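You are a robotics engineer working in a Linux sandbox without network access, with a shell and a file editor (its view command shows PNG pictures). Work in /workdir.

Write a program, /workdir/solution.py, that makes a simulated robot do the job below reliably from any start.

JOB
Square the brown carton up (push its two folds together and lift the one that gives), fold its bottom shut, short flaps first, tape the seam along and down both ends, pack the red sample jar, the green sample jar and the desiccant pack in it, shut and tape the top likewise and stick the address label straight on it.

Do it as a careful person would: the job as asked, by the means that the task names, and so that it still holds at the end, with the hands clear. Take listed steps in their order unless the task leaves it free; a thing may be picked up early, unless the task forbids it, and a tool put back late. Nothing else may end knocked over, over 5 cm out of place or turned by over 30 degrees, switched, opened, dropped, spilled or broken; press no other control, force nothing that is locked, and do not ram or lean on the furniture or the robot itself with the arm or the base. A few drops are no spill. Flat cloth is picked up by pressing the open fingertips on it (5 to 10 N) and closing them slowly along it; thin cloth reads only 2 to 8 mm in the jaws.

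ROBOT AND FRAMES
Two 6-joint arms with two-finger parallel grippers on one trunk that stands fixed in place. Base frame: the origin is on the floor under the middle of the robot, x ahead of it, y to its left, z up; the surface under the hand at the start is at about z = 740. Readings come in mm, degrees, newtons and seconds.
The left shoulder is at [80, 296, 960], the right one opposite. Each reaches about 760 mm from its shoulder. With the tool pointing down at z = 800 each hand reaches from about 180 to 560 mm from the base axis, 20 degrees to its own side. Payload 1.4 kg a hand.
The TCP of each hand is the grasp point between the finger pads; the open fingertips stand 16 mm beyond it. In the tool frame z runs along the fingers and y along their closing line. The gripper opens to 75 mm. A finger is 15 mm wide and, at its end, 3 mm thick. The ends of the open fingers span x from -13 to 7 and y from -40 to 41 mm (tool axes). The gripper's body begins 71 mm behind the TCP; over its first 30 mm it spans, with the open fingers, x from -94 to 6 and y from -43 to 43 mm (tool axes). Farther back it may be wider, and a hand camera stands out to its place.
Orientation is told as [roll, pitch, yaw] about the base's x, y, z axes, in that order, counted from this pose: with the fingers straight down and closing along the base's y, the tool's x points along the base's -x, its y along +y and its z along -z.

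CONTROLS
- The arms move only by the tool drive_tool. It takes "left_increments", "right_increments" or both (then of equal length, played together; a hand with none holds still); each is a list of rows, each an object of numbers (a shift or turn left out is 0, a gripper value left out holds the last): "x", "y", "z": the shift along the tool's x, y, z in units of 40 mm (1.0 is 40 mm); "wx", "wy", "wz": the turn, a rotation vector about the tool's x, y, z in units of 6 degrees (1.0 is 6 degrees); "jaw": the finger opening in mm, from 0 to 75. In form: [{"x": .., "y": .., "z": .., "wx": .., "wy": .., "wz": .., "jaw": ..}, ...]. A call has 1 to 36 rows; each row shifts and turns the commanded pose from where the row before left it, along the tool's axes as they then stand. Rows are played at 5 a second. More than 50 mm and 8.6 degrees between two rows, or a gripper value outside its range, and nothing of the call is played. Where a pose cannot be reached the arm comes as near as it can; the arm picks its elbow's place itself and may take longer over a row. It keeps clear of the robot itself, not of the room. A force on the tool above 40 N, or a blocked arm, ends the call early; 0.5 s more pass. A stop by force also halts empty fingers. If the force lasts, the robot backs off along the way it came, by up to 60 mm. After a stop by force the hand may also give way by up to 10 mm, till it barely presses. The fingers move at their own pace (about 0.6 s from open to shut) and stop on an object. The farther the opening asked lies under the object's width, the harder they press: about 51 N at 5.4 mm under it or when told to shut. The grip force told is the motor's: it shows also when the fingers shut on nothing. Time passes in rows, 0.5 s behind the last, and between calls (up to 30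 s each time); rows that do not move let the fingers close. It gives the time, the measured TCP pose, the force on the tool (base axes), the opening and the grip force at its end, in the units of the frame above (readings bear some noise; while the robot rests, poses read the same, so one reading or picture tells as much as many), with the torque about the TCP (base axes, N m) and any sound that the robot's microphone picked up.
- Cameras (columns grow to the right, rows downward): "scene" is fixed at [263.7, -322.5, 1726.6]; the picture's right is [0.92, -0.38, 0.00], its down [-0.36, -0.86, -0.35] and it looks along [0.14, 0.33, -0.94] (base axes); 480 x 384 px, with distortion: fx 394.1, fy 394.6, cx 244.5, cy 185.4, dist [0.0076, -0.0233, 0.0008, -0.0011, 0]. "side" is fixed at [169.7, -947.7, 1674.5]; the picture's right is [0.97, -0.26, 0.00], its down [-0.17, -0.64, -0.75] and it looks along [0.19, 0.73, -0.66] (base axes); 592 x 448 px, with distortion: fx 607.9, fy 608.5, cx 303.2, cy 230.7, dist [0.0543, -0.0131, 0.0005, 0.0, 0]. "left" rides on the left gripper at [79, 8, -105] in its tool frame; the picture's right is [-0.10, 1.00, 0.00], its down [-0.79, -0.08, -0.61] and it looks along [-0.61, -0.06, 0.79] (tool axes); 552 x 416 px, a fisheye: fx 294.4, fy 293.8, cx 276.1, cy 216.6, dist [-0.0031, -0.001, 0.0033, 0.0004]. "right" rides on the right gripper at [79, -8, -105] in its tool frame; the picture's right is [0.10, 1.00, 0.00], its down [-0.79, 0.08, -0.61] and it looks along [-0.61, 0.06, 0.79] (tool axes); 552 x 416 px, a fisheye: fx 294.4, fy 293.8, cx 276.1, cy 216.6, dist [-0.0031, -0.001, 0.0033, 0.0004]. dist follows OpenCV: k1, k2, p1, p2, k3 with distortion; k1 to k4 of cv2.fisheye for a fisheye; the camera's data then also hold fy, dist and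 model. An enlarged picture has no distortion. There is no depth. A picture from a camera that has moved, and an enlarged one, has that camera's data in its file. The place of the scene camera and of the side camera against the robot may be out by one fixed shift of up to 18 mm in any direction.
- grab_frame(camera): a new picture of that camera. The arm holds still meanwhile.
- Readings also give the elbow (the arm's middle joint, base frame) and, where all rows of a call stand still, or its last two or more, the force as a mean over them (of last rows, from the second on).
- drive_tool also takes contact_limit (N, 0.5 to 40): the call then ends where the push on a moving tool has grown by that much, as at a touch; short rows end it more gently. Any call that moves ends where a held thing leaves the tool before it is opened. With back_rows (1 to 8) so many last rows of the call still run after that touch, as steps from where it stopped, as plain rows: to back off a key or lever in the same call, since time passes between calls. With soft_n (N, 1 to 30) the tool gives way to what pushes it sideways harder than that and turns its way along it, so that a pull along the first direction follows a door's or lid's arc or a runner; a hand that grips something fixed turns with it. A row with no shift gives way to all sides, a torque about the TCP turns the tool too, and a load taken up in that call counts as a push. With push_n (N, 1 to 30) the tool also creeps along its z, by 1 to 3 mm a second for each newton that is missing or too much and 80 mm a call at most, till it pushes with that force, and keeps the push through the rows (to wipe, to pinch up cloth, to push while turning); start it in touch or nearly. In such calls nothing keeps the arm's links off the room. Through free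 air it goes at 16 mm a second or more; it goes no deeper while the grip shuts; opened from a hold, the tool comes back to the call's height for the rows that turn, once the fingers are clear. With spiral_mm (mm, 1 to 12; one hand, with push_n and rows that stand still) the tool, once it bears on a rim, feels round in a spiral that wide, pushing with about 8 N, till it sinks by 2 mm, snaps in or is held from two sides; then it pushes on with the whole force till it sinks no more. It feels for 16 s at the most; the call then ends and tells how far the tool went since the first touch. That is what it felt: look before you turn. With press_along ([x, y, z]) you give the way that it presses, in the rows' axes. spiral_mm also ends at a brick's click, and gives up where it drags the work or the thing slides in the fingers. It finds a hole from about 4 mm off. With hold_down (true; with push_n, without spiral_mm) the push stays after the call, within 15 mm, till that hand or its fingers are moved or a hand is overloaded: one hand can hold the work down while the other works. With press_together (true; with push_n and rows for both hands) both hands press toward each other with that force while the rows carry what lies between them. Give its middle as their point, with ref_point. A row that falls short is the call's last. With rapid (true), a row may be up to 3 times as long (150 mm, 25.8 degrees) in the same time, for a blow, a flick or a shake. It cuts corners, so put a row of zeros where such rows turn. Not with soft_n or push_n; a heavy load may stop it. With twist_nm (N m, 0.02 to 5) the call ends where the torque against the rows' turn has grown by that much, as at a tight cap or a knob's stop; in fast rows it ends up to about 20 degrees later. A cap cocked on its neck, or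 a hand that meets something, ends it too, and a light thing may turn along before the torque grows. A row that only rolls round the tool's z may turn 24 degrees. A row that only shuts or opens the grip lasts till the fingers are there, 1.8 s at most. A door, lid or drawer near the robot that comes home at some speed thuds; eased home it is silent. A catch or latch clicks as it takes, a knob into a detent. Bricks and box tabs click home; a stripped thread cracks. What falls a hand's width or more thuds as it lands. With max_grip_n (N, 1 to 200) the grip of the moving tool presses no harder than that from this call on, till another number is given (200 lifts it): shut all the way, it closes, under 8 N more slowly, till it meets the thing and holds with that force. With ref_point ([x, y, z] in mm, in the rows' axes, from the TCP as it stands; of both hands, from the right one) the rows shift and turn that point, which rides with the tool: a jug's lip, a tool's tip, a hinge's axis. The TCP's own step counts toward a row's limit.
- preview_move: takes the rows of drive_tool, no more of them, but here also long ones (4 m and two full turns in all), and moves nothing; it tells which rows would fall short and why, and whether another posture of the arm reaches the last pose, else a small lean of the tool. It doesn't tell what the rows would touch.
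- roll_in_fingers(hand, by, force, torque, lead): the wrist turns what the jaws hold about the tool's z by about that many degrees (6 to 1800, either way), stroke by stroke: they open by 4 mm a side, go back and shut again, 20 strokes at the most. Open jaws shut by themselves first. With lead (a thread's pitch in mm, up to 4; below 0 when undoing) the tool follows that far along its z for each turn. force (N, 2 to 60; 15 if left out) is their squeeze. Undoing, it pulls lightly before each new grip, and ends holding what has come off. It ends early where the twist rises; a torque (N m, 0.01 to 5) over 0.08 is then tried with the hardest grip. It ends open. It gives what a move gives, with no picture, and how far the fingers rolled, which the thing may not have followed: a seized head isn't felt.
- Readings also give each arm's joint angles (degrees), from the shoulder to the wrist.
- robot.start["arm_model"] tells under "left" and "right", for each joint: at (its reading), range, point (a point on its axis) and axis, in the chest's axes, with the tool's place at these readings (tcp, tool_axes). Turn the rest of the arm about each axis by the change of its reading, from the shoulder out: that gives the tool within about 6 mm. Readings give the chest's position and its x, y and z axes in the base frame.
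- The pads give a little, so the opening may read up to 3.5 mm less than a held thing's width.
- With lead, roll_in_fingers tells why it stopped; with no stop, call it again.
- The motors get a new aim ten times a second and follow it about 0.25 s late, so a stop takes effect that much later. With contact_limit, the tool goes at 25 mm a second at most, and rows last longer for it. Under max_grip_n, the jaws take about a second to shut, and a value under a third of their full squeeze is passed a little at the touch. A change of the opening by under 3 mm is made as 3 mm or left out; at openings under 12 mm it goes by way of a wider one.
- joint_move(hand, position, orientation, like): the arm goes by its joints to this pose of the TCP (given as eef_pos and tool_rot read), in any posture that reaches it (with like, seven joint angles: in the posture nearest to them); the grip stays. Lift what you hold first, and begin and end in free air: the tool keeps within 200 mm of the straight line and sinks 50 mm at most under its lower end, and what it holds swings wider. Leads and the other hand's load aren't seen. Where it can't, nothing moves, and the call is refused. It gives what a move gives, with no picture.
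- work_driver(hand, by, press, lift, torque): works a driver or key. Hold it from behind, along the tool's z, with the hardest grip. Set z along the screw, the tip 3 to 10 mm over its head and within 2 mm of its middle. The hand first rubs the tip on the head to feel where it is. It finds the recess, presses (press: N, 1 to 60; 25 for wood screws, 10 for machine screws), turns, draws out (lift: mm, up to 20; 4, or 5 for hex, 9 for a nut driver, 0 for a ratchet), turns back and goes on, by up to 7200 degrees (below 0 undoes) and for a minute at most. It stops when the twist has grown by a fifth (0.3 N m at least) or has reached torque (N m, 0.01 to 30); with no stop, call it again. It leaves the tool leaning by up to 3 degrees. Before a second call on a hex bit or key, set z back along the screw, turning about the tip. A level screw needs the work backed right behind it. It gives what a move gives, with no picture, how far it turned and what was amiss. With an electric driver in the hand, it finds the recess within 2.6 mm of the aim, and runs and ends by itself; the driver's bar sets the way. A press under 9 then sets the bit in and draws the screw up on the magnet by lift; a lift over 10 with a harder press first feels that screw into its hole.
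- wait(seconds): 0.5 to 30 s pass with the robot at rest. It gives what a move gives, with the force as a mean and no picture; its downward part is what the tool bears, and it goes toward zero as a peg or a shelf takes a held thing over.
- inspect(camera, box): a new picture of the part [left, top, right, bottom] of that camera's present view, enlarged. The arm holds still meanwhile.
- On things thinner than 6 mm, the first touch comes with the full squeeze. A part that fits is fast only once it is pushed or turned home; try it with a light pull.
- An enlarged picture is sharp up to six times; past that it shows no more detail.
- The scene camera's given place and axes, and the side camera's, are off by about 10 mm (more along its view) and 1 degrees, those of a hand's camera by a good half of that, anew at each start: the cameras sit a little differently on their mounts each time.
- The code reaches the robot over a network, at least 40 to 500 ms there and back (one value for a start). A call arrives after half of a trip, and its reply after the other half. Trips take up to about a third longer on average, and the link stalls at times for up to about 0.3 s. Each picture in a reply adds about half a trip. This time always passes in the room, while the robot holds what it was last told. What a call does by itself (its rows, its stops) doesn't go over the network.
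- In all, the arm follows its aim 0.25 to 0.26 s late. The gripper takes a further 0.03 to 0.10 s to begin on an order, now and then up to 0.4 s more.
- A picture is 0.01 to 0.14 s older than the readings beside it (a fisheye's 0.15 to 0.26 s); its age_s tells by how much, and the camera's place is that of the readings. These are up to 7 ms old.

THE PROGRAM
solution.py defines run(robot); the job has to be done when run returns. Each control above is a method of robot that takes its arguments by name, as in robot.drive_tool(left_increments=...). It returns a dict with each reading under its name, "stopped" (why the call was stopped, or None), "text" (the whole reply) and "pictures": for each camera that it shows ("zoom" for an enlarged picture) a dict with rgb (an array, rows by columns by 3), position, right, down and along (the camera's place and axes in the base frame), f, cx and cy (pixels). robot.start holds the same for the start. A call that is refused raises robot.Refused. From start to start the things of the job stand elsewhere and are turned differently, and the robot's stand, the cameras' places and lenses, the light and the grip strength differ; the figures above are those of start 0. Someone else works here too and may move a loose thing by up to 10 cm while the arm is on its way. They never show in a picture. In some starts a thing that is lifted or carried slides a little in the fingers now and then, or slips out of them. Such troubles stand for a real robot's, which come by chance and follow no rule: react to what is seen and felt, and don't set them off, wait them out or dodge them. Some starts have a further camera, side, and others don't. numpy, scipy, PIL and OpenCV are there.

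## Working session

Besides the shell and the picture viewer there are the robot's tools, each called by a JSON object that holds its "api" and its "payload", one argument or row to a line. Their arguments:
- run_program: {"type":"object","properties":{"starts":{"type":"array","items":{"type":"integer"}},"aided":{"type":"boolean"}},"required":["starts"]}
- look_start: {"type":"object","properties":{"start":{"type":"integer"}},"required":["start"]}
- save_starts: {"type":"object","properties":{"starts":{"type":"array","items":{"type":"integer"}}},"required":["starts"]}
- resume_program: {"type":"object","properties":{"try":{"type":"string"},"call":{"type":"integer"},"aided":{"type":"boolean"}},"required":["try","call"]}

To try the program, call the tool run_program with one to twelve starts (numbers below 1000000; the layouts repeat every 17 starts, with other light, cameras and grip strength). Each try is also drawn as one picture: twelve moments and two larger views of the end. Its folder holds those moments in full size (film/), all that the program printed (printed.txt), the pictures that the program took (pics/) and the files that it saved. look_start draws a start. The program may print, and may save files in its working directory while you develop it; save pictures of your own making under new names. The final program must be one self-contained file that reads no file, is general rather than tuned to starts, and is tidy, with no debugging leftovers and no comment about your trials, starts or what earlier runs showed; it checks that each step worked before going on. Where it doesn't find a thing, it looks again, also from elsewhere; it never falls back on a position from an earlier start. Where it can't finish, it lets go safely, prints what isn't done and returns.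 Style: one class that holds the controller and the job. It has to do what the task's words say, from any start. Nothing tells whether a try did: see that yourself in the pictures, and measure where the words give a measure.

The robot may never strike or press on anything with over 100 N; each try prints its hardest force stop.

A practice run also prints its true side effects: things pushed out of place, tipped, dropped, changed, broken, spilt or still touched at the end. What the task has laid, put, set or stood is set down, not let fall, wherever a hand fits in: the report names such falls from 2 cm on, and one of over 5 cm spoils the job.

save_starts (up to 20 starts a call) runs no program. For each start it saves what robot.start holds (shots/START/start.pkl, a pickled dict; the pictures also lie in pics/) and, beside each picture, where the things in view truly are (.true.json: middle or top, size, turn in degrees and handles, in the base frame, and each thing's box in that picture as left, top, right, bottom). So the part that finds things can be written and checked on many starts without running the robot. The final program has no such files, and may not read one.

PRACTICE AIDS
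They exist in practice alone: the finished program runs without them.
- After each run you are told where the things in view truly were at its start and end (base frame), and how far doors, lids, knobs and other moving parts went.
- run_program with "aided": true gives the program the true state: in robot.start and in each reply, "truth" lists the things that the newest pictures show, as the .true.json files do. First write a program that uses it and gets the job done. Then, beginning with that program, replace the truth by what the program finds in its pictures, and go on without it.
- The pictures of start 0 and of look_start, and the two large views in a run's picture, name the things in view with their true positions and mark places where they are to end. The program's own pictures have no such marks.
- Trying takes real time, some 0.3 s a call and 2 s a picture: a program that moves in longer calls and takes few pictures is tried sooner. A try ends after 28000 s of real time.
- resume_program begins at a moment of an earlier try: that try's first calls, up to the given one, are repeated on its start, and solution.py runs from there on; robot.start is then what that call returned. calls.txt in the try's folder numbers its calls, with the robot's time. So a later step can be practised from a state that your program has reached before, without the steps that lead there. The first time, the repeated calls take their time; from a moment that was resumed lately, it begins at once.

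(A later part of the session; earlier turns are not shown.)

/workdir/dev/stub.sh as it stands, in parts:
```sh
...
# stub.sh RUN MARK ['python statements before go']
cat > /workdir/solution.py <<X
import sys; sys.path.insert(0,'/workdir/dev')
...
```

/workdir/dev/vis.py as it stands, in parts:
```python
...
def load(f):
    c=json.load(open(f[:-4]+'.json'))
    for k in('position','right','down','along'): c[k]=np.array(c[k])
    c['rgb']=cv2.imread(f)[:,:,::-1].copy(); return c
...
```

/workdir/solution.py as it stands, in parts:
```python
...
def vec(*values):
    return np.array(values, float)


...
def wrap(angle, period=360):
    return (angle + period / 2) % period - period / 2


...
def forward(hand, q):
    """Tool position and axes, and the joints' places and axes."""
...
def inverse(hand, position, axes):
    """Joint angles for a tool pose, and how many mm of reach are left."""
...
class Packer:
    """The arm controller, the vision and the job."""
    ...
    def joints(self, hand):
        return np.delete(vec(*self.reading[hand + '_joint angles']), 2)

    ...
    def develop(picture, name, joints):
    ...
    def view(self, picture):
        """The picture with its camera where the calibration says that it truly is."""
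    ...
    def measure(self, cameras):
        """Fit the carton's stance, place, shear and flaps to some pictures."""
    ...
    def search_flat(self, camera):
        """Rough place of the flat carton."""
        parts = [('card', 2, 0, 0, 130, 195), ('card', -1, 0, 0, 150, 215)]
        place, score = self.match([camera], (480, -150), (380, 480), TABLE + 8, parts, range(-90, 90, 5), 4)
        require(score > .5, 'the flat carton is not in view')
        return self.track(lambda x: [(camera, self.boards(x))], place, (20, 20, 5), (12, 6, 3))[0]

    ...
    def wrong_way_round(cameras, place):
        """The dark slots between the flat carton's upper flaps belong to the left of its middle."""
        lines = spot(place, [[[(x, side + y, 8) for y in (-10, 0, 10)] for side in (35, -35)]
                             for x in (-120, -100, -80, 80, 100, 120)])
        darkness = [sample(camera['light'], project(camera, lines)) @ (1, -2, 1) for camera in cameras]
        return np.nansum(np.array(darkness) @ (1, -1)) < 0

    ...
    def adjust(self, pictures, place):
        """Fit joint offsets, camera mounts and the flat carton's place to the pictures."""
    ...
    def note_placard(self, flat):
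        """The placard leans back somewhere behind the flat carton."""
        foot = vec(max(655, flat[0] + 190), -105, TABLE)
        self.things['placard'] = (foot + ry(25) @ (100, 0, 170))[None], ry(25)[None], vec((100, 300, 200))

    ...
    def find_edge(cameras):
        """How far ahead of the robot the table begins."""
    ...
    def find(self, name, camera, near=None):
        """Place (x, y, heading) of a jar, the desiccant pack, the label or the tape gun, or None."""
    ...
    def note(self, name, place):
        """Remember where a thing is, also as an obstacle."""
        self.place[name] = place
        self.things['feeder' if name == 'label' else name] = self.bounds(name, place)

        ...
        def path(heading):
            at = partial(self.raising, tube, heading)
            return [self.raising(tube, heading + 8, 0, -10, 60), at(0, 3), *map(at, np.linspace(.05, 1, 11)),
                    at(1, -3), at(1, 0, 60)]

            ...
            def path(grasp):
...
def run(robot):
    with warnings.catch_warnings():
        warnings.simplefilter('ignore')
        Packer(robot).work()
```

View /tmp/m.png

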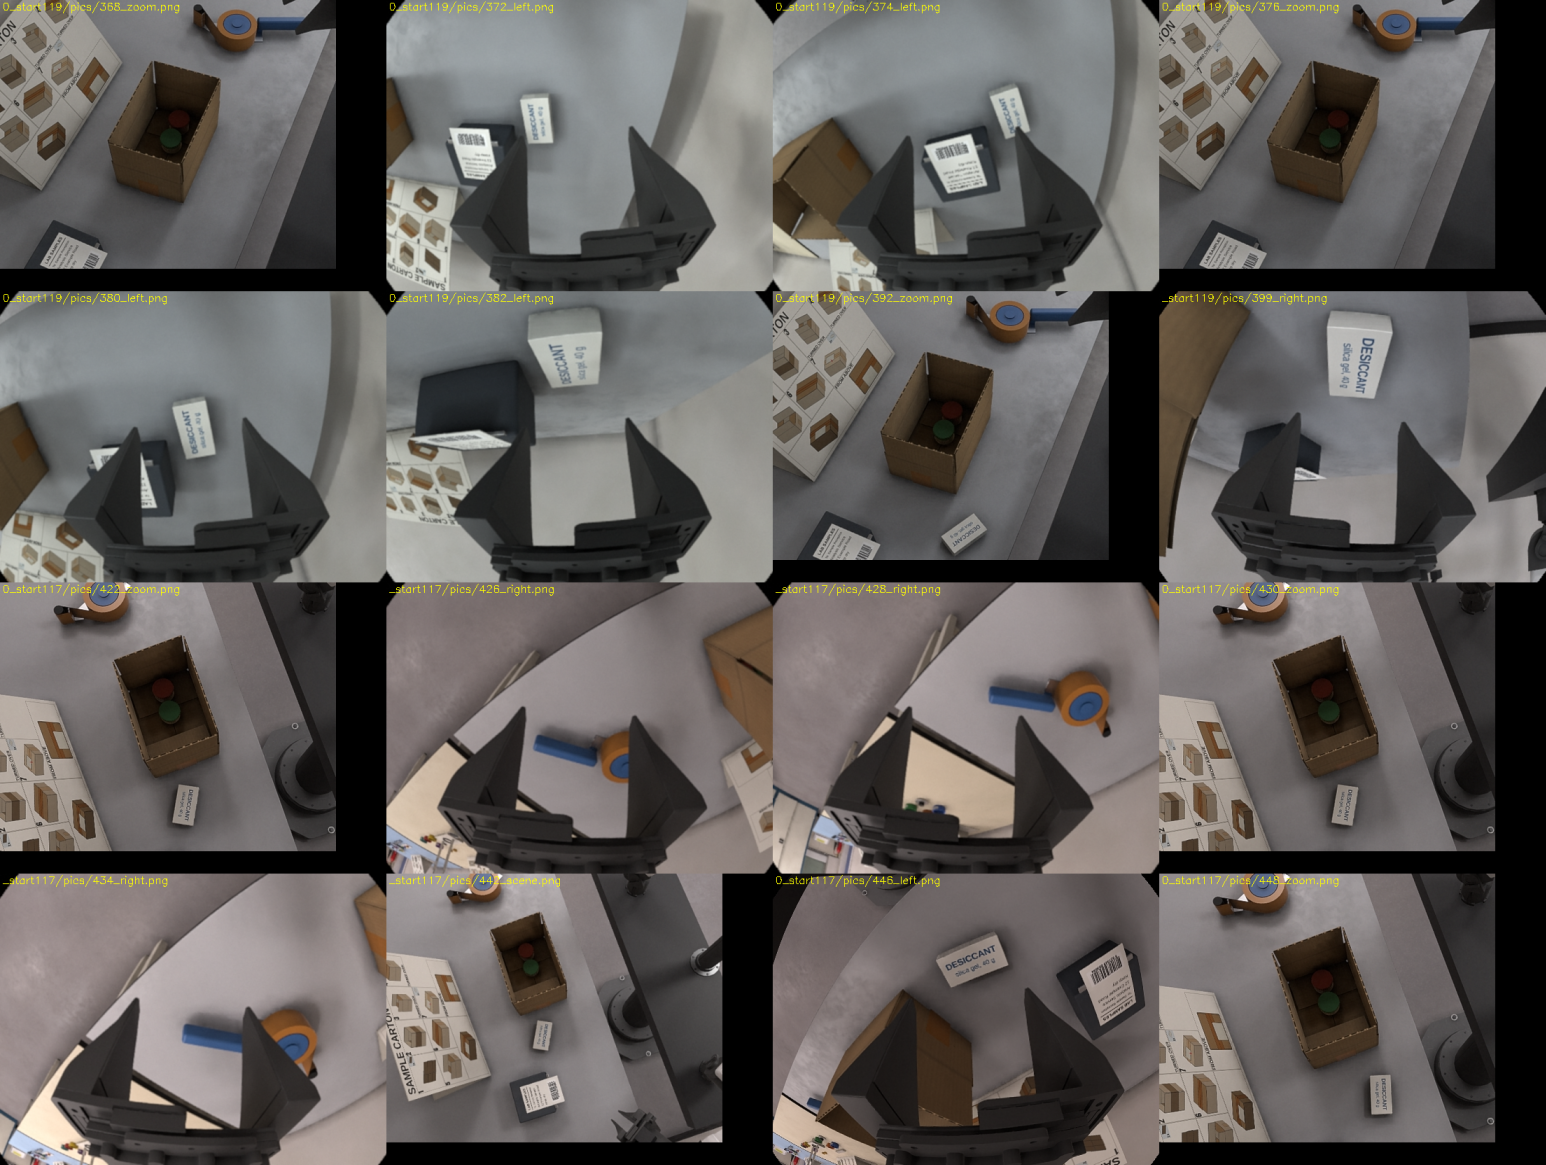

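```bash
cd /workdir && r=runs/110_start117/pics; python3 dev/mont.py /tmp/m.png 4 0.7 $r/355_left.png $r/362_zoom.png $r/366_left.png $r/371_left.png $r/373_zoom.png $r/377_left.png $r/381_left.png $r/385_right.png $r/392_right.png $r/396_right.png $r/398_right.png $r/405_zoom.png $r/409_right.png $r/411_right.png $r/422_zoom.png; sed -n '/def find/,/^    def [a-z_]*(self.*\n/p' src/c_see.py | head -75
```

```text
    def find_edge(cameras):
        """How far ahead of the robot the table begins."""
        points = np.stack(np.broadcast_arrays(np.arange(150, 460, 4)[:, None], np.arange(-500, 300, 10), TABLE), -1)
        light, bare = np.array([[sample(image, project(camera, points))
                                 for image in (camera['light'], camera['hues']['bare'])]
                                for camera in cameras]).swapaxes(0, 1)
        steps = np.minimum(abs(light[:, 2:-1] - light[:, :-3]), .15) * bare[:, 3:]
        return points[1 + np.nanmean(steps, (0, 2)).argmax(), 0, 0]

    def calibrate(self):
        """Find the readings' and the cameras' errors with the flat carton as the target."""
        for hand in (RIGHT, LEFT):
            self.park(hand)
            self.anchor(hand)
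        for _ in range(3):
            place = self.search_flat(self.view(self.shoot('scene')))
            self.note_placard(place)
            pictures = []
            for hand in HANDS:
                for waypoint in self.vantage_points(hand, place, 7):
                    self.transit(hand, waypoint, jaw=0, step=45)
                    pictures.append(self.shoot(hand))
                self.park(hand)
                pictures.append(self.shoot(hand))
            pictures.append(self.shoot('scene', vec(*place[:2], TABLE), 290))
            place, shares = self.adjust(pictures, place)
            if self.wrong_way_round(map(self.view, pictures), place):
                place, shares = self.adjust(pictures, vec(*place[:2], wrap(place[2] + 180)))
            if np.sort(shares)[2] > .4 and shares[-1] > .5:
                self.carton = np.r_[place, 2, np.zeros(4)]
                self.near_edge = self.find_edge(map(self.view, pictures))
                return
        raise RuntimeError('the cameras could not be calibrated')

    def find(self, name, camera, near=None):
        """Place (x, y, heading) of a jar, the desiccant pack, the label or the tape gun, or None."""
        jar = TABLE + 30, [(name, 1.5, 0, 0, 25, None), (name, -.5, 0, 0, 40, None)], [0], .45
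        height, parts, headings, least = {
            'red': jar, 'green': jar,
            'pack': (TABLE + 22, [('white', 2, 0, 0, 45, 24), ('white', -1, 0, 0, 57, 36)], range(0, 180, 6), .45),
            'label': (TABLE + 75, [('white', 2, 0, 0, 57, 38), ('white', -1, 0, 0, 69, 50),
                                   ('grey', .5, 26, 0, 60, 59), ('grey', -.5, 0, 0, 57, 38)], range(-60, 60, 4), .45),
            'gun': (TABLE + 50, [('blue', 3, 2, 0, 62, 11), ('blue', 1, 129.5, 26.5, 33, None),
                                 ('orange', .5, 129.5, 26.5, 54, None), ('orange', -.5, 129.5, 26.5, 33, None)],
                    range(-60, 100, 4), .5)}[name]
        centre, half = ((480, -530), (330, 260)) if name == 'gun' else ((500, 130), (320, 330))
        if near is not None:
            centre, half = near[:2], (300, 300) if name == 'gun' else (170, 170)
        without = [self.things[key] for key in ('feeder', 'placard') if name == 'pack' and key in self.things]
        place, score = self.match([camera], centre, half, height, parts, headings, without=without)
        if name == 'pack' and self.stance == UPRIGHT:
            parts = [('bare', *part[1:]) for part in parts]
            shaded = self.match([camera], self.carton, (80, 115), height, parts, headings)
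            if shaded[1] > score and self.inside(shaded[0]):
                place, score = shaded
        if score < least:
            return None
        if name in SOLIDS:
            place = climb(lambda x: self.overlap(camera, [(hue, spot(x, points)) for hue, points in SOLIDS[name]]),
                          place, (8, 8, 4 * (name == 'gun')))[0]
        return place

    @staticmethod
    def bounds(name, place):
        parts = {'label': [(26, 0, 59, 60, 37), (-45, 0, 14, 38, 38)], 'pack': [(0, 0, 45, 24, 12)],
                 'gun': [(94, -15, 155, 31, 30), (129.5, 26.5, 38, 54, 30), (129.5, 26.5, 54, 38, 30)]}
        return joined(box(spot(place, (x, y, half[2])), place[2], half)
                      for x, y, *half in parts.get(name, [(0, 0, 24, 24, 20)]))

    def note(self, name, place):
        """Remember where a thing is, also as an obstacle."""
        self.place[name] = place
        self.things['feeder' if name == 'label' else name] = self.bounds(name, place)

    def look_from_above(self, hand, point, height=290):
```

View /tmp/m.png

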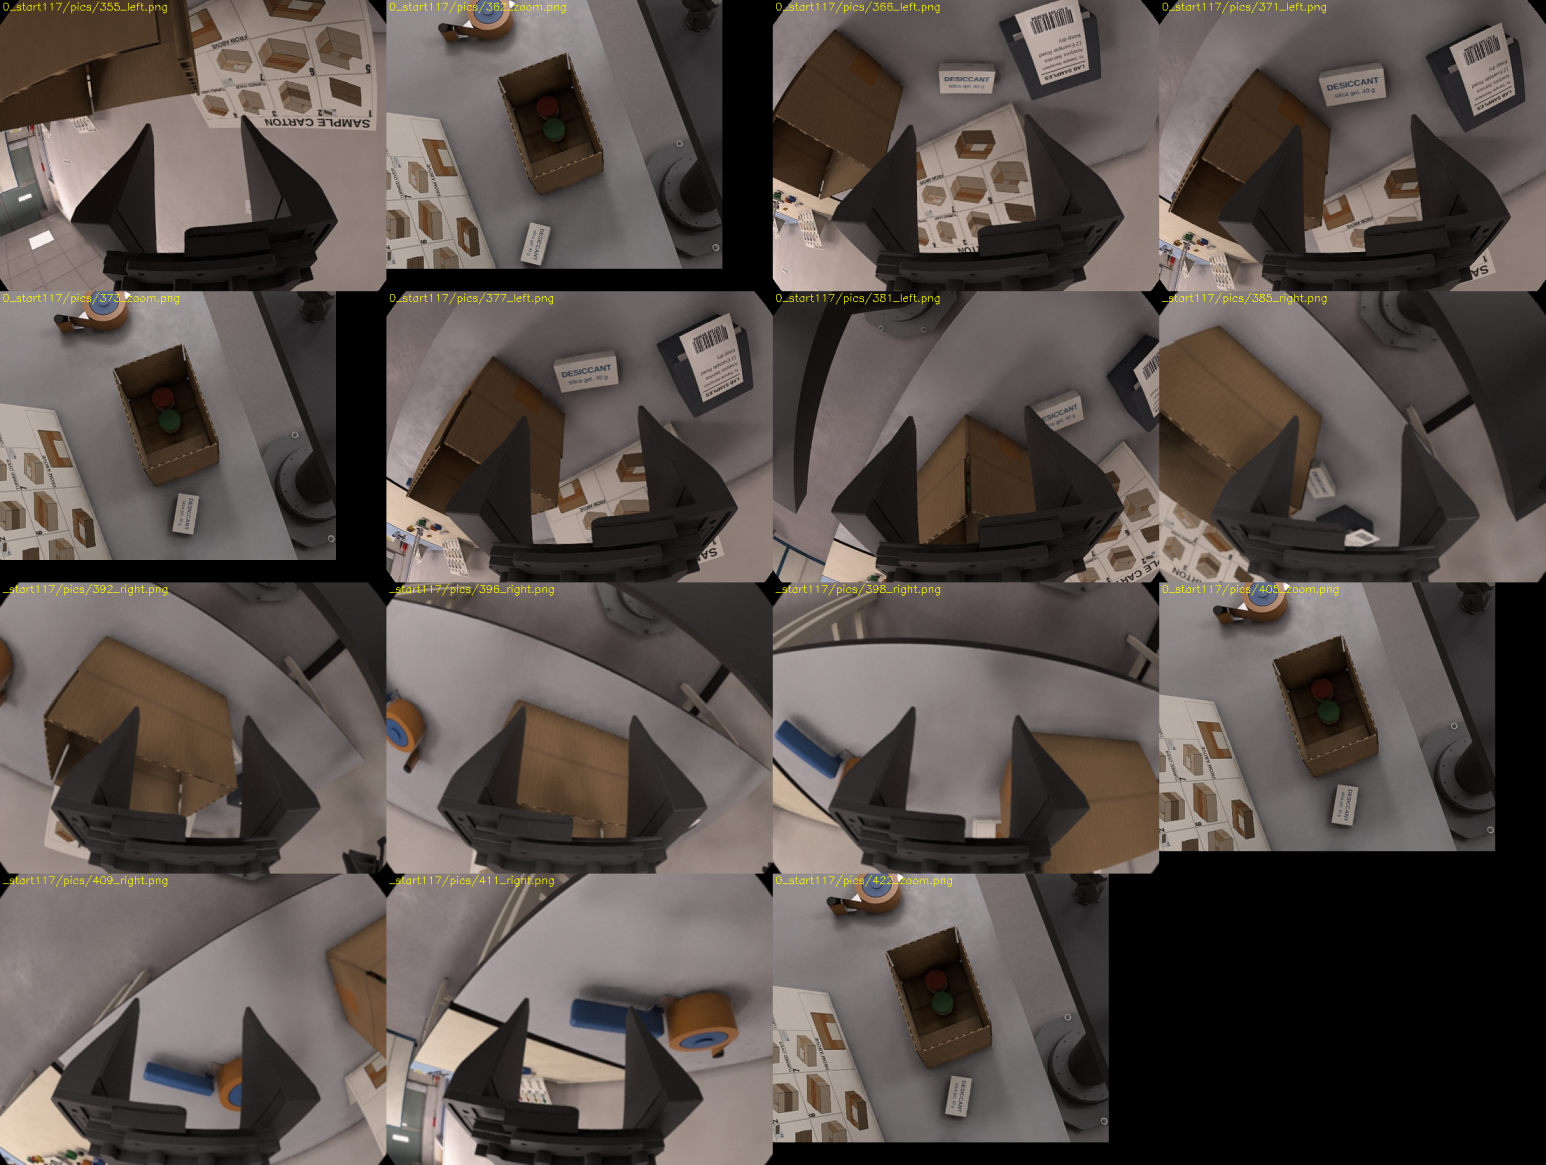

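```bash
cd /workdir && sed -n '1,/def search_flat/p' src/c_see.py; echo ......; sed -n '/def look_from_above/,/def silhouette\|def track\|def locate/p' src/c_see.py | head -90; cat dev/lab.py
```

```text
    # ---- cameras

    def shoot(self, name, centre=None, radius=0):
        """A new picture as log brightness and two log colour ratios; enlarged about a point if given."""
        if centre is None:
            reply = self.robot.grab_frame(camera=name)
        else:
            camera = self.view(self.given[name] | {'name': name})
            middle, size = project(camera, centre), vec(*camera['size'])
            half = np.minimum(radius * camera['f'] / norm(centre - camera['position']) * size / size[1], size / 2)
            middle = np.clip(middle, half, size - half)
            part = np.r_[middle - half, middle + half].round().astype(int)
            reply = self.robot.inspect(camera=name, box=part.tolist())
        picture = reply['pictures'][name if centre is None else 'zoom']
        return self.develop(picture, name, self.joints(name) if name in HANDS else None)

    @staticmethod
    def develop(picture, name, joints):
        smooth = cv2.GaussianBlur(picture['rgb'].astype(np.float32), (0, 0), .7)
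        red, green, blue = np.log(smooth + 4).transpose(2, 0, 1)
        light, warm, green = (red + green + blue) / 3, red - blue, green - (red + blue) / 2
        grey = (abs(warm) < .3) & (abs(green) < .2) & (light > np.percentile(light, 40))
        light, warm, green = (image - np.median(image[grey]) for image in (light, warm, green))
        hues = {'card': ramp(warm, .25, .45) * ramp(warm, 1.05, .85) * ramp(green, -.2, -.1),
                'orange': ramp(warm, .85, 1.1) * ramp(green, -.25, -.1),
                'red': ramp(warm, .5, .8) * ramp(green, -.15, -.3),
                'green': ramp(green, .15, .3),
                'blue': ramp(warm, -.3, -.55) * ramp(light, -1.4, -1.1),
                'dark': ramp(light, -1.1, -1.4),
                'bare': ramp(abs(warm), .45, .25) * ramp(abs(green), .25, .15) * ramp(light, -.85, -.6)}
        evidence = [image - hues['bare'] * (.1 if hue in GOODS else 1) for hue, image in hues.items()]
        return picture | {'name': name, 'joints': joints, 'light': light, 'warm': warm, 'hues': hues,
                          'evidence': np.array(evidence, np.float32)}

    def view(self, picture):
        """The picture with its camera where the calibration says that it truly is."""
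        name, position = picture['name'], vec(*picture['position'])
        axes = np.c_[picture['right'], picture['down'], picture['along']]
        if name in HANDS:
            read, true = forward(name, picture['joints']), self.pose(name, picture['joints'])
            turn = true[1] @ read[1].T
            position, axes = true[0] + turn @ (position - read[0]), turn @ axes
        mount = self.mount[name]
        return picture | {'position': position + axes @ mount[:3], 'axes': axes @ turned(mount[3:])}

    @staticmethod
    def rim(boxes, spacing):
        """Points along the boards' long edges: board, place and direction in the board's frame."""
        index, places, directions = [], [], []
        for i, half in enumerate(boxes[2]):
            for axis in (0, 2):
                count = int(2 * half[axis] / spacing)
                for face, end in ((1, 1), (1, -1), (-1, 1), (-1, -1)):
                    place = np.full((count, 3), float(end))
                    place[:, axis], place[:, 1] = (np.arange(count) + .5) / count * 2 - 1, face
                    index.append(np.full(count, i))
                    places.append(place * half)
                    directions.append(np.tile(np.eye(3)[axis], (count, 1)))
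        return map(np.concatenate, (index, places, directions))

    @staticmethod
    def spots(boxes, index, places):
        return boxes[0][index] + np.einsum('nij,nj->ni', boxes[1][index], places)

    def outline(self, camera, boxes, spacing=10):
        """Points of the boards' silhouette, their pixels and their outward normals."""
        index, places, directions = self.rim(boxes, spacing)
        points = self.spots(boxes, index, places)
        directions = np.einsum('nij,nj->ni', boxes[1][index], directions)
        rays = points - camera['position']
        out = np.cross(rays / norm(rays)[:, None], directions)
        keep = (norm(out) > .25) & (rays @ camera['axes'][:, 2] > .3 * norm(rays))
        out *= (np.sign((out * (points - boxes[0][index])).sum(1)) / np.maximum(norm(out), 1e-6))[:, None]
        for beyond in (.3, 4):
            keep &= np.isinf(cast(boxes, camera['position'], rays + out * beyond)[0])
        pixels = project(camera, points)
        normals = (project(camera, points + directions) - pixels)[:, ::-1] * (1, -1)
        outward = np.sign((normals * (project(camera, points + out) - pixels)).sum(1))
        normals *= (outward / (norm(normals) + 1e-9))[:, None]
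        return index[keep], places[keep], pixels[keep], normals[keep]

    @staticmethod
    def border(camera, pixels, normals, reach):
        """How far along each normal card gives way to grey; nan where it does not."""
        t = np.arange(-reach - 5, reach + 5.1, .5)
        lines = pixels[:, None] + normals[:, None] * t[:, None]
        warm, light = sample(camera['warm'], lines), sample(camera['light'], lines)
        inside = warm[(warm > .35) & (warm < 1)]
        if len(inside) < 20:
            return np.full(len(pixels), np.nan)
        warm = warm / np.median(inside)
        lit = light > np.nanpercentile(light[:, -6:], 70) - .85
        k = np.arange(9, len(t) - 10)
        edge = ((warm[:, k] > .5) & (warm[:, k + 1] <= .5) & (abs(warm[:, k - 8] - 1.1) < .45) & (warm[:, k + 9] < .33)
                & lit[:, k + 6] & lit[:, k + 9])
        i, j = np.arange(len(pixels)), k[np.where(edge, abs(t[k]), np.inf).argmin(1)]
        return np.where(edge.any(1), t[j] + .5 * (warm[i, j] - .5) / (warm[i, j] - warm[i, j + 1] + 1e-9), np.nan)

    def track(self, scene, prior, sigma, reaches=(30, 16, 8, 4, 3)):
        """Fit x so that the silhouettes of scene(x), a list of (camera, boxes), lie on the pictures'
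        edges.  Returns x and for each picture the share of its silhouette that agrees."""
        x, sigma = vec(*prior), vec(*sigma)

        def misses(x):
            return [((project(camera, self.spots(boxes, index, places)) - pixels) * normals).sum(1)
                    for (camera, boxes), (index, places, pixels, normals) in zip(scene(x), matches)]

        for reach in reaches:
            matches, counts = [], []
            for camera, boxes in scene(x):
                index, places, pixels, normals = self.outline(camera, boxes)
                shift = self.border(camera, pixels, normals, reach)
                found = np.isfinite(shift)
                matches.append([a[found] for a in (index, places, pixels + normals * shift[:, None], normals)])
                counts.append(max(len(found), 1))
            miss = np.concatenate(misses(x))
            slope = np.array([np.concatenate(misses(x + .01 * e)) - miss for e in np.diag(sigma)]).T / .01
            change = np.zeros(len(x))
            for scale in np.geomspace(reach, max(reach / 5, .8), 6):
                weight = (1 + ((miss + slope @ change) / scale) ** 2) ** -2 / max(scale, 1.5) ** 2
                change = -np.linalg.solve(slope.T @ (slope * weight[:, None]) + np.eye(len(x)),
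                                          slope.T @ (weight * miss) + (x - prior) / sigma)
            x = x + change * sigma
        return x, vec(*[(abs(miss) < 2).sum() / count for miss, count in zip(misses(x), counts)])

    @staticmethod
    def overlap(camera, solids):
        """How many pixels of their own hue, less those of bare table, some convex solids cover.
        Each solid is (hue, corner points)."""
        canvas = np.zeros(camera['light'].shape, np.uint8)
        for hue, points in sorted(solids, key=lambda solid: -norm(solid[1].mean(0) - camera['position'])):
            hull = cv2.convexHull((project(camera, points) * 16).astype(np.int32))
            cv2.fillConvexPoly(canvas, hull, 1 + list(camera['hues']).index(hue), shift=4)
        return sum(cv2.sumElems(cv2.copyTo(camera['evidence'][k], (canvas == k + 1).view(np.uint8)))[0]
                   for k, hue in enumerate(camera['hues']) if hue in dict(solids))

    @staticmethod
    def overhead(camera, centre, half, height, scale):
        """The picture's hues redrawn on a level plane, with x down the rows and y along the columns."""
        x, y = (centre[k] + scale * np.arange(-int(half[k] / scale), int(half[k] / scale) + 1) for k in (0, 1))
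        points = np.stack(np.broadcast_arrays(x[:, None], y[None], height), -1)
        pixels = project(camera, points)
        light, warm = sample(camera['light'], pixels), sample(camera['warm'], pixels)
        grey = (abs(warm) < .15) & (light > -.7)
        light = light - (np.median(light[grey]) if grey.any() else 0)
        hues = {name: sample(image, pixels) for name, image in camera['hues'].items()}
        hues['white'] = ramp(light, .08, .22) * ramp(abs(warm), .4, .25)
        hues['grey'] = ramp(light, -.45, -.7) * ramp(warm, .4, .25)
        return points, {name: np.nan_to_num(image).astype(np.float32) for name, image in hues.items()}

    def match(self, cameras, centre, half, height, parts, headings, scale=1.5, without=()):
        """Best place and heading of a flat template in what all pictures show, and its score of at most 1.
        Each part is (colour, weight, x, y, half length, half width); a half width of None makes a disc."""
        colours = {part[0]: np.float32(1) for part in parts}
        for camera in cameras:
            points, hues = self.overhead(camera, centre, half, height, scale)
            rays = points.reshape(-1, 3) - camera['position']
            hidden = sum(np.isfinite(cast(boxes, camera['position'], rays)[0]) for boxes in without)
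            seen = np.broadcast_to(hidden == 0, len(rays)).reshape(points.shape[:2])
            colours = {name: np.minimum(image, hues[name] * seen) for name, image in colours.items()}
        size = int(max(np.hypot(abs(p[2]) + p[4], abs(p[3]) + (p[5] or p[4])) for p in parts) / scale) + 1
        u, v = np.mgrid[-size:size + 1, -size:size + 1] * scale

        def score(heading):
            c, s = cs(heading)
            kernels = {part[0]: 0 for part in parts}
            for colour, weight, x, y, length, width in parts:
                a, b = c * u + s * v - x, c * v - s * u - y
                depth = length - np.hypot(a, b) if width is None else np.minimum(length - abs(a), width - abs(b))
                kernels[colour] += weight * ramp(depth, -scale / 2, scale / 2).astype(np.float32)
            total = sum(cv2.filter2D(colours[name], -1, kernel, borderType=cv2.BORDER_CONSTANT)
                        for name, kernel in kernels.items())
            total = cv2.GaussianBlur(total, (0, 0), 1.5) / sum(np.maximum(k, 0).sum() for k in kernels.values())
            return total.max(), heading, points[np.unravel_index(total.argmax(), total.shape)][:2]

        best = max(map(score, headings), key=lambda result: result[0])
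        if len(headings) > 1:
            step = headings[1] - headings[0]
            best = max(map(score, best[1] + step * np.linspace(-.8, .8, 9)), key=lambda result: result[0])
        return vec(*best[2], best[1]), best[0]

    # ---- finding things

    def boards(self, state):
        """The carton at (x, y, heading, shear, four flap angles).  Lying, it rests on its front wall with
        its top toward the heading, and the flaps are the bottom's; standing, the seam runs along the
        heading, and the flaps are the upper ones."""
        x, y, heading, shear, *flaps = (*state, 2, 0, 0, 0, 0) if len(state) == 3 else state
        if self.stance == LYING:
            centre, axes = vec(x, y, TABLE + CARD + 80 * cs(shear)[1]), rz(heading) @ np.c_[EY, EZ, EX]
            return panels(centre, axes, shear, (flaps, [0] * 4))
        if self.stance == ON_END:
            return panels(vec(x, y, TABLE + 118.4), rz(heading) @ ry(90), shear, ([0] * 4, [90] * 4))
        under = [90 * (self.stance == UPRIGHT)] * 4
        return panels(vec(x, y, TABLE + HINGE[self.stance] - 50.5), rz(heading), shear, (under, flaps))

    def cover(self, cameras, state):
        solids = [('card', points) for points in corners(self.boards(state))]
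        return sum(self.overlap(camera, solids) for camera in cameras)

    def hunt(self, cameras, state):
        """The state with the place that fits best, should the carton have been shifted."""
        def score(place):
            stray = norm((place - state[:3]) * (1, 1, 2))
            return self.cover(cameras, np.r_[place, state[3:]]) * (1 - .02 * stray / (stray + 50))

        fits = [climb(score, state[:3] + (0, 0, turn), (40, 40, 16), 4) for turn in (0, 50, -50)]
        return np.r_[max(fits, key=lambda fit: fit[1])[0], state[3:]]

    def shut(self):
        return (self.carton[4:] == 90).all()

    def expect(self, place=None, shear=None, flaps=None):
        """Change what is believed of the carton."""
        for part, value in ((slice(0, 3), place), (3, shear), (slice(4, 8), flaps)):
            if value is not None:
                self.carton[part] = value
        self.things['carton'] = self.boards(self.carton)

    def contrast(self, cameras, state, k):
        """How well the free edge of one flap lies on edges in the pictures."""
        boards = self.boards(state)
        centre, axes, half = (part[3 * k + 2 - (self.stance == LYING)] for part in boards)
        points = centre + (np.c_[np.linspace(-.92, .92, 24), np.zeros(24), np.ones(24)] * half) @ axes.T
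        total = 0
        for camera in cameras:
            rays = points - camera['position']
            out = np.cross(rays, axes[:, 0])
            out *= (np.sign(out @ axes[:, 2]) / norm(out))[:, None]
            pixels = project(camera, points + out * vec(-5, -3, 0, 3, 5)[:, None, None])
            light, warm = sample(camera['light'], pixels), sample(camera['warm'], pixels)
            step = sum(abs(image[:2].mean(0) - image[3:].mean(0)) for image in (light, warm / 2))
            flutes = abs(np.gradient(light[2])) - abs(np.gradient(light[0])) / 2 - abs(np.gradient(light[4])) / 2
            value = (np.minimum(step, .3) + np.clip(2 * flutes, 0, .3)) * ramp(warm[:3].max(0), .2, .4)
            seen = (cast(boards, camera['position'], rays)[0] > 1 - 7 / norm(rays)) & np.isfinite(value)
            total += np.where(seen, value, .1).mean()
        return total

    def fit_flaps(self, cameras, state, angles):
        """The state with each flap at the angle that fits the pictures best; short flaps lie under folded long ones."""
        for k in (0, 2, 1, 3):
            trials = np.tile(state, (len(angles), 1))
            trials[:, 4 + k] = 88 if k % 2 and state[[4, 6]].min() > 22 else angles
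            state = max(trials, key=lambda x: self.contrast(cameras, x, k) - abs(x - state).sum() / 600)
        return state

    def measure(self, cameras):
        """Fit the carton's stance, place, shear and flaps to some pictures."""
        guesses = []
        for self.stance, state in filter(None, (self.rival, (self.stance, self.carton))):
            state = self.hunt(cameras[:1], state)
            guesses.append((self.cover(cameras, state), self.stance, state))
        _, self.stance, self.carton = max(guesses, key=lambda guess: guess[0])
        self.rival = next((guess[1:] for guess in guesses if guess[2] is not self.carton), None)
        flaps = self.carton[4:]
        body = climb(lambda x: self.cover(cameras, np.r_[x, flaps]), self.carton[:4], (12, 12, 6, 24), 4)[0]

        def scene(x):
            boards = self.boards(x[:8])
            return [(camera | {'axes': camera['axes'] @ turned([*slip, 0])}, boards)
                    for camera, slip in zip(cameras, x[8:].reshape(3, 2))]

        x, sigma = np.r_[body, flaps], [8, 8, 4, 5] + [.01 if self.shut() else 3] * 4 + [.03, .03] + [.15] * 4
        for reaches in ((10, 6, 3), (5, 3)):
            x = self.track(scene, np.r_[x[:8], np.zeros(6)], sigma, reaches)[0]
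            if self.stance != LYING and not self.shut():
                x[:8] = self.fit_flaps([camera for camera, boards in scene(x)], x[:8], np.arange(-20, 121, 2.5))
        x, shares = self.track(scene, x, sigma, (3,))
        require(shares.max() > .4 and shares.mean() > .3, 'the carton is not seen as expected')
        self.expect(x[:3], x[3], flaps if self.shut() else x[4:8])
        self.rival = None

    def locate(self):
        """Look at the carton with the scene camera and both hands, and at what has been moved round it."""
        self.park()
        pictures = [self.shoot('scene', spot(self.carton, (0, 0, 80)), 310), *map(self.shoot, HANDS)]
        self.cameras = [self.view(picture) for picture in pictures]
        for name in ('gun', *GOODS):
            seen = self.find(name, self.cameras[0], self.place[name]) if name in self.things else None
            if seen is not None and norm((seen - self.place[name])[:2]) > 28:
                self.note(name, seen)
        self.measure(self.cameras)

    def glance(self, *hands):
        """Make sure, from the waiting hands, that the carton has not been moved; a full look overrules this."""
        if norm(self.carton[:3] - self.doubted) > 4:
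            cameras = [self.view(self.shoot(hand)) for hand in hands]
            found = self.hunt(cameras, self.carton)
            gain = self.cover(cameras, found) - 1.04 * self.cover(cameras, self.carton)
            if norm((found - self.carton)[:3] * (1, 1, 2)) > 19 and gain > 0:
                self.doubted = self.carton[:3].copy()
                self.expect(found[:3])
                raise RuntimeError('the carton has been moved')

    def search_flat(self, camera):
......
    def look_from_above(self, hand, point, height=290):
        """A picture from a hand's camera above a point on the table."""
        outward = np.degrees(np.arctan2(*(point - SHOULDER[hand])[1::-1]))
        options = [way(vec(*point[:2], TABLE + height) - rz(outward) @ (back, 0, 0), aim(outward, pitch), at=LENS)
                   for pitch, back in ((-15, 30), (-8, 70), (0, 110), (10, 160), (20, 220), (25, 280), (30, 340))]
        self.transit(hand, self.choose(options, lambda option: {hand: [option]}, without=(), opening=75), jaw=75)
        return self.view(self.shoot(hand))

    def survey(self):
        """Find the label, the goods and the gun, from the scene camera and else from the hands."""
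        missing = ['label', 'red', 'green', 'pack', 'gun']
        looks = [(None, (490, 140)), (RIGHT, (480, -520)), (LEFT, (470, 170)), (LEFT, (400, 270)), (LEFT, (520, 60)),
                 (RIGHT, (400, -560)), (RIGHT, (550, -460))]
        for hand, point in looks:
            wanted = [name for name in missing if (name == 'gun') == (hand == RIGHT)]
            if wanted:
                camera = (self.look_from_above(hand, vec(*point, TABLE), 350) if hand else
                          self.view(self.shoot('scene', vec(*point, TABLE), 330)))
                for name in wanted:
                    place = self.find(name, camera) if name != 'pack' or 'label' not in missing else None
                    if place is not None:
                        self.note(name, place)
                        missing.remove(name)
        if missing:
            raise RuntimeError('not found: ' + ', '.join(missing))
        del self.things['anything']
        self.expect()
        self.choose_stations()
import sys; sys.path.insert(0,'/workdir/dev')
from dry import *
import hz; hz.log=print
def mk(s=0):
    Dry.S=s; Dry.t0=0; g=Dry(Fake(pickle.load(open(f'/workdir/shots/{s}/start.pkl','rb')))); g.calibrate(); g.survey(); return g
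def mg(g,h,W): return ' '.join(f'{g.solve(h,w)[1]:3.0f}' for w in W)
def lim(g,h,w):
    q,m=g.solve(h,w); return f'{m:.0f}:{q.round().astype(int)}'
def real(run,mark):
    s=int(run.split('start')[1]); g=Dev(Fake(pickle.load(open(f'/workdir/shots/{s%17}/start.pkl','rb')))); g.resume(run,str(mark)); return g
def shots(run): return sorted(int(f.split('_')[-1][:-4]) for f in glob.glob(f'/workdir/runs/{run}/shot_*.pkl'))
def marks(run): return sorted(int(f.split('_')[-1][:-4]) for f in glob.glob(f'/workdir/runs/{run}/at_[0-9]*.pkl'))
NAMES=dict(red='red sample jar',green='green sample jar',pack='desiccant pack',gun='blue tape gun',label='address label')
def truth(run,n): return pickle.load(open(f'/workdir/runs/{run}/shot_{n}.pkl','rb'))[2]
def tplace(g,run,n,name):
    t=truth(run,n).get(NAMES[name]); return (g.mine((*t['centre'][:2],t['yaw'])).round(),t['n']) if t else None
def draw(g,c,*states):
    im=c['rgb'][...,::-1].copy()
    for st,col in zip(states,((0,255,0),(0,0,255))):
        for P in corners(g.boards(st)): cv2.polylines(im,[cv2.convexHull(project(c,P).astype(np.int32))],True,col)
    return im
```

{"api": "save_starts", "payload": {
  "starts": [115,116,117,118,119,120,121,122,123,124,125,126]
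}}

```text
shots/115: start.pkl, pics/000_scene.true.json, pics/000_right.true.json, pics/000_left.true.json, pics/000_side.true.json
shots/116: start.pkl, pics/000_scene.true.json, pics/000_right.true.json, pics/000_left.true.json, pics/000_side.true.json
shots/117: start.pkl, pics/000_scene.true.json, pics/000_right.true.json, pics/000_left.true.json, pics/000_side.true.json
shots/118: start.pkl, pics/000_scene.true.json, pics/000_right.true.json, pics/000_left.true.json, pics/000_side.true.json
shots/119: start.pkl, pics/000_scene.true.json, pics/000_right.true.json, pics/000_left.true.json, pics/000_side.true.json
shots/120: start.pkl, pics/000_scene.true.json, pics/000_right.true.json, pics/000_left.true.json, pics/000_side.true.json
shots/121: start.pkl, pics/000_scene.true.json, pics/000_right.true.json, pics/000_left.true.json, pics/000_side.true.json
shots/122: start.pkl, pics/000_scene.true.json, pics/000_right.true.json, pics/000_left.true.json, pics/000_side.true.json
shots/123: start.pkl, pics/000_scene.true.json, pics/000_right.true.json, pics/000_left.true.json, pics/000_side.true.json
shots/124: start.pkl, pics/000_scene.true.json, pics/000_right.true.json, pics/000_left.true.json, pics/000_side.true.json
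shots/125: start.pkl, pics/000_scene.true.json, pics/000_right.true.json, pics/000_left.true.json, pics/000_side.true.json
shots/126: start.pkl, pics/000_scene.true.json, pics/000_right.true.json, pics/000_left.true.json, pics/000_side.true.json
```

```bash
cd /workdir && sed -n '/def search_flat/,/def find_edge/p' src/c_see.py | grep -n "def \|self\.[a-z_]* *=" ; sed -n '1,/def joints/p' src/b_arm.py; sed -n '/def make_room/,/^$/p' src/*.py; cat dev/dry.py | head -40; cat runs/110_start117/pics/377_left.json
```

```text
1:    def search_flat(self, camera):
9:    def wrong_way_round(cameras, place):
16:    def vantage_points(self, hand, place, count):
42:    def adjust(self, pictures, place):
44:        def scene(x):
45:            self.offset = {LEFT: x[3:9], RIGHT: x[9:15]}
46:            self.mount = {LEFT: x[15:21], RIGHT: x[21:27], 'scene': x[27:33]}
47:            self.base = {hand: (SHOULDER[hand] + x[33:36] * SIDE[hand] + x[36] * EZ, turned([*x[37:], 0]))
59:    def note_placard(self, flat):
65:    def find_edge(cameras):


class Packer:
    """The arm controller, the vision and the job."""

    def __init__(self, robot):
        self.robot = robot
        self.reading = robot.start
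        self.given = {name: {k: v for k, v in picture.items() if k != 'rgb'} | {'size': picture['rgb'].shape[1::-1]}
                      for name, picture in robot.start['pictures'].items()}
        self.offset = {hand: np.zeros(6) for hand in HANDS}
        self.base = {hand: (SHOULDER[hand], np.eye(3)) for hand in HANDS}
        self.mount = {name: np.zeros(6) for name in (*HANDS, 'scene')}
        self.jaw = {hand: robot.start[hand + '_grip_width'] for hand in HANDS}
        self.load = {hand: np.zeros((0, 3)) for hand in HANDS}
        self.things = {'anything': box((500, 0, TABLE), 0, (400, 700, 80)),
                       'wall': box((400, 700, 1000), 0, (600, 130, 600))}
        self.place, self.held, self.fallen, self.grasp, self.gun_home = {}, None, False, None, None
        self.stance, self.carton, self.rival, self.doubted = LYING, None, None, np.zeros(3)
        self.near_edge, self.stations, self.slack = None, {}, None
        self.strength, self.packed, self.stroked, self.taped, self.labelled = 25, [], False, set(), None
        self.tries = Counter()
        self.cameras, self.clouds = [], {}
        self.random = np.random.default_rng(0)
        self.command, self.target = {}, {}
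        self.resync()

    # ---- readings and motion

    def joints(self, hand):
    def make_room(self, paths=(), ways=()):
        """Put aside the gun and the goods that lie where the carton or the hands have to go, or behind the carton.
        The ways are the places through which the flat carton will pass.  Returns points in that zone."""
        zone = np.concatenate([
            *(self.ground(place, place + (0, 0, 150), (120, 85)) for place in self.stations.values()),
            self.ground(*[self.stations[TAPING] + (155, 0, -TAPING)] * 2, (70, 110)), *map(self.ground, ways, ways[1:]),
            *(self.body(hand, waypoint, opening=20)[0] for hand in paths for waypoint in paths[hand])])
        zone = zone[zone[:, 2] < TABLE + 80]
        for name in ('gun', *GOODS) * 2:
            if name in self.things and distance(zone, self.things[name]).min() < 8:
                self.look_for(name)
                if name == 'gun':
                    self.ready_gun(zone, [])
                elif not self.inside(self.place[name]):
                    self.put_aside(name, zone)
                self.park()
        return zone

"python3 dry.py STARTS : runs solution.py on the kinematic stand-in, believing what is expected"
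import sys,os,glob,json,importlib; sys.path[:0]=['/workdir/dev','/workdir']; os.makedirs('/tmp/dry',exist_ok=True); os.chdir('/tmp/dry')
import hz,packer
from hz import *
from fake import Fake
def layout(s):
    l={}
    for f in glob.glob(f'/workdir/shots/{s}/**/*.true.json',recursive=True):
        d=json.load(open(f)); l.update({t['name']:t for t in(d if isinstance(d,list) else d['things'])})
    P=lambda n,d=0:vec(*l[n]['centre'][:2],wrap(l[n]['yaw']+d)); a,b=(vec(*l['brown carton '+n]['centre']) for n in('left wall','back wall')) if 'brown carton' not in l else (0,0)
    flat=moved(P('brown carton'),80,0,90) if 'brown carton' in l else moved((*a[:2],np.degrees(np.arctan2(*(a-b)[1::-1]))-90),0,-115)
    G=pickle.load(open('/workdir/dev/guns.pkl','rb'))
    return flat,dict(label=P('address label',90),red=P('red sample jar'),green=P('green sample jar'),pack=P('desiccant pack'),gun=G.get(s,vec(flat[0]-65,flat[1]-369,10)))
AP=int(os.environ.get('AP',12))
class Dry(Dev):
    S=0
    def calibrate(g):
        if os.environ.get('J'): J=np.random.default_rng(g.S+int(os.environ['J'])*77); g.offset={h:J.choice((-1,1),6)*J.uniform((.3,.3,.3,1.5,1.5,1.5),(2,2,2.5,4.2,4.2,4.2)) for h in HANDS}; g.resync()
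        g.park(); g.carton=np.r_[layout(g.S)[0],2,0,0,0,0]; g.note_placard(g.carton); g.near_edge=float(os.environ.get('EDGE',[214,280,376,222,316,268,265,265,255,315,205,315,265,365,315,285,315][g.S]))
    def survey(g):
        J=np.random.default_rng(g.S+int(os.environ.get('J',0))*100)
        for n,p in layout(g.S)[1].items(): g.note(n,p+(J.uniform(-1,1,3)*((40,40,20) if n=='gun' else (6,6,3)) if os.environ.get('J') else 0))
        del g.things['anything']; g.expect(); g.choose_stations()
    def shoot(g,n,*a): return {'name':n,'warm':0,'position':np.zeros(3)}
    def view(g,p): return p
    def find(g,name,camera,near=None): return g.place[name]
    def locate(g,*a,**k): g.park(); g.rival=None; g.expect()
    def glance(g,*a): pass
    def see_label(g,*a): return np.zeros(3)
    def next_step(g):
        s=Packer.next_step(g)
        if os.environ.get('V'): hz.log('->',s and s.__name__)
        return s
    def inspect_tape(g):
        g.cameras=[{'warm':0}]*3; a,b=packer.sample,packer.project; packer.project=lambda c,p:p; packer.sample=lambda im,p:np.tile([0,1,1,0],(len(p),1))
        Packer.inspect_tape(g); packer.sample,packer.project=a,b
    def angs(g,*a,**k): pass
    def st(g,*a): pass
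    def mark(g,name,quiet=False):
        if name in('failed','end') or os.environ.get('V'): hz.log(f'== {name} call {g.robot.n} t={g.robot.t} cpu={time.process_time()-g.t0:.0f}')
{"position": [350.4, 132.2, 1033.8], "right": [0.6005, 0.7996, -0.0046], "down": [0.5251, -0.3899, 0.7564], "along": [0.6031, -0.4567, -0.654], "f": 294.4, "cx": 276.1, "cy": 216.6, "fy": 293.8, "dist": [-0.0031, -0.001, 0.0033, 0.0004], "model": "fisheye", "age_s": 0.234}
```

```bash
cd /workdir && cat > dev/plain.py <<'EOF'
"rebuild the calibrated state of a plain (single-file) run from its pictures"
import sys,os,glob,json,pickle,warnings,importlib.util,cv2,numpy as np
warnings.simplefilter('ignore')
def module(path='/workdir/solution.py'):
    spec=importlib.util.spec_from_file_location('S',path); S=importlib.util.module_from_spec(spec); spec.loader.exec_module(S); return S
class R: pass
class Run:
    def __init__(r,S,run):
        r.S,r.run=S,run; s=int(run.split('start')[1]); rob=R(); rob.start=st=pickle.load(open(f'/workdir/shots/{s}/start.pkl','rb'))
        r.g=g=S.Packer(rob); r.files={int(os.path.basename(f).split('_')[0]):f for f in glob.glob(f'/workdir/runs/{run}/pics/*.png') if '/000_' not in f}
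        r.names={n:os.path.basename(f).split('_')[1][:-4] for n,f in sorted(r.files.items())}; r.m={}
        for h in S.HANDS:
            p,A=S.forward(h,g.joints(h))[:2]; c=st['pictures'][h]; r.m[h]=(A.T@(S.vec(*c['position'])-p),A.T@np.c_[c['right'],c['down'],c['along']])
        f=f'/workdir/runs/{run}/cal.pkl'
        if os.path.exists(f): g.__dict__.update(pickle.load(open(f,'rb'))); return
        ns=list(r.names); k=ns.index(next(n for n in ns if r.names[n]=='zoom')); place=g.search_flat(g.view(r.raw(ns[0]))); g.note_placard(place)
        P=[r.raw(n) for n in ns[1:k+1]]; place,sh=g.adjust(P,place)
        if g.wrong_way_round(map(g.view,P),place): place,sh=g.adjust(P,S.vec(*place[:2],S.wrap(place[2]+180)))
        g.carton=np.r_[place,2,np.zeros(4)]; g.near_edge=g.find_edge(map(g.view,P))
        for n in ns[k+1:k+6]:
            p=g.find('label',r.pic(n))
            if p is not None: g.note('label',p); break
        del g.things['anything']
        pickle.dump({k:getattr(g,k) for k in('offset','mount','base','carton','near_edge','things','place')},open(f,'wb'))
    def raw(r,n):
        S=r.S; f=r.files[n]; d=json.load(open(f[:-4]+'.json')); d['rgb']=cv2.imread(f)[...,::-1].copy(); h=r.names[n]; q=None
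        if h in S.HANDS:
            A=np.c_[d['right'],d['down'],d['along']]@np.linalg.inv(r.m[h][1]); u,_,v=np.linalg.svd(A); A=u@v; q=S.inverse(h,S.vec(*d['position'])-A@r.m[h][0],A)[0]
        return r.g.develop(d,h if h in S.HANDS else 'scene',q)
    def pic(r,n): return r.g.view(r.raw(n))
EOF
cat > /tmp/t.py <<'EOF'
import sys; sys.path.insert(0,'/workdir/dev')
from plain import *
S=module(); r=Run(S,'110_start117'); g=r.g
print(g.carton.round(), g.near_edge, g.place, g.things['placard'][0].round(), g.things['placard'][2])
g.stance=S.UPRIGHT; g.carton=S.vec(450,-130,90,90,0,0,0,0); g.measure([r.pic(n) for n in (373,374,375)]); print(g.carton.round())
m=g.match
def match(*a,**k):
    o=m(*a,**k); print('    ',o[0].round(),round(float(o[1]),2)); return o
g.match=match
near=S.vec(476,100,117)
for n in (362,366,371,373,377,381,385,392,396,398,405,409,411,422):
    print(n,r.names[n]); p=g.find('pack',r.pic(n),near)
    if p is not None: near=p
EOF
time python3 /tmp/t.py
```

```text
[ 458. -168.   34.    2.    0.    0.    0.    0.] 274.0 {'label': array([536., 217.,   0.])} [[ 817. -105.  852.]] [[100. 300. 200.]]
[ 459. -161.   91.   88.    4.    2.    1.    3.]
362 zoom
     [576.  68.  59.] 0.84
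     [ 539. -166.   65.] 0.01
366 left
     [575.  72.  61.] 0.78
     [ 380. -275.   -5.] 0.0
371 left
     [486.  49.  64.] 0.72
     [ 380. -229.   65.] 0.05
373 zoom
     [485.  48.  64.] 0.69
     [ 539. -157.   66.] 0.01
377 left
     [340. -77.  90.] 0.76
     [ 380. -235.   90.] 0.02
381 left
     [298. -68.  90.] 0.45
     [ 398. -244.   90.] 0.01
385 right
     [ 296. -204.  101.] 0.53
     [497. -67.   0.] 0.14
392 right
     [ 348. -353.    0.] 0.2
     [ 503. -169.    0.] 0.02
396 right
     [ 311. -352.    0.] 0.62
     [ 420. -259.    0.] 0.01
398 right
     [ 286. -478.   90.] 0.56
     [ 500. -263.    0.] 0.01
405 zoom
     [ 398. -492.   23.] 0.1
     [ 539. -155.   65.] 0.01
409 right
     [ 328. -581.  133.] 0.47
     [ 504. -275.    0.] 0.01
411 right
     [ 290. -707.   90.] 0.41
     [ 380. -275.   -5.] 0.0
422 zoom
     [ 449. -509.   90.] 0.07
     [426. -88.  26.] 0.01
real	0m7.693s
user	0m8.429s
sys	0m0.184s
```

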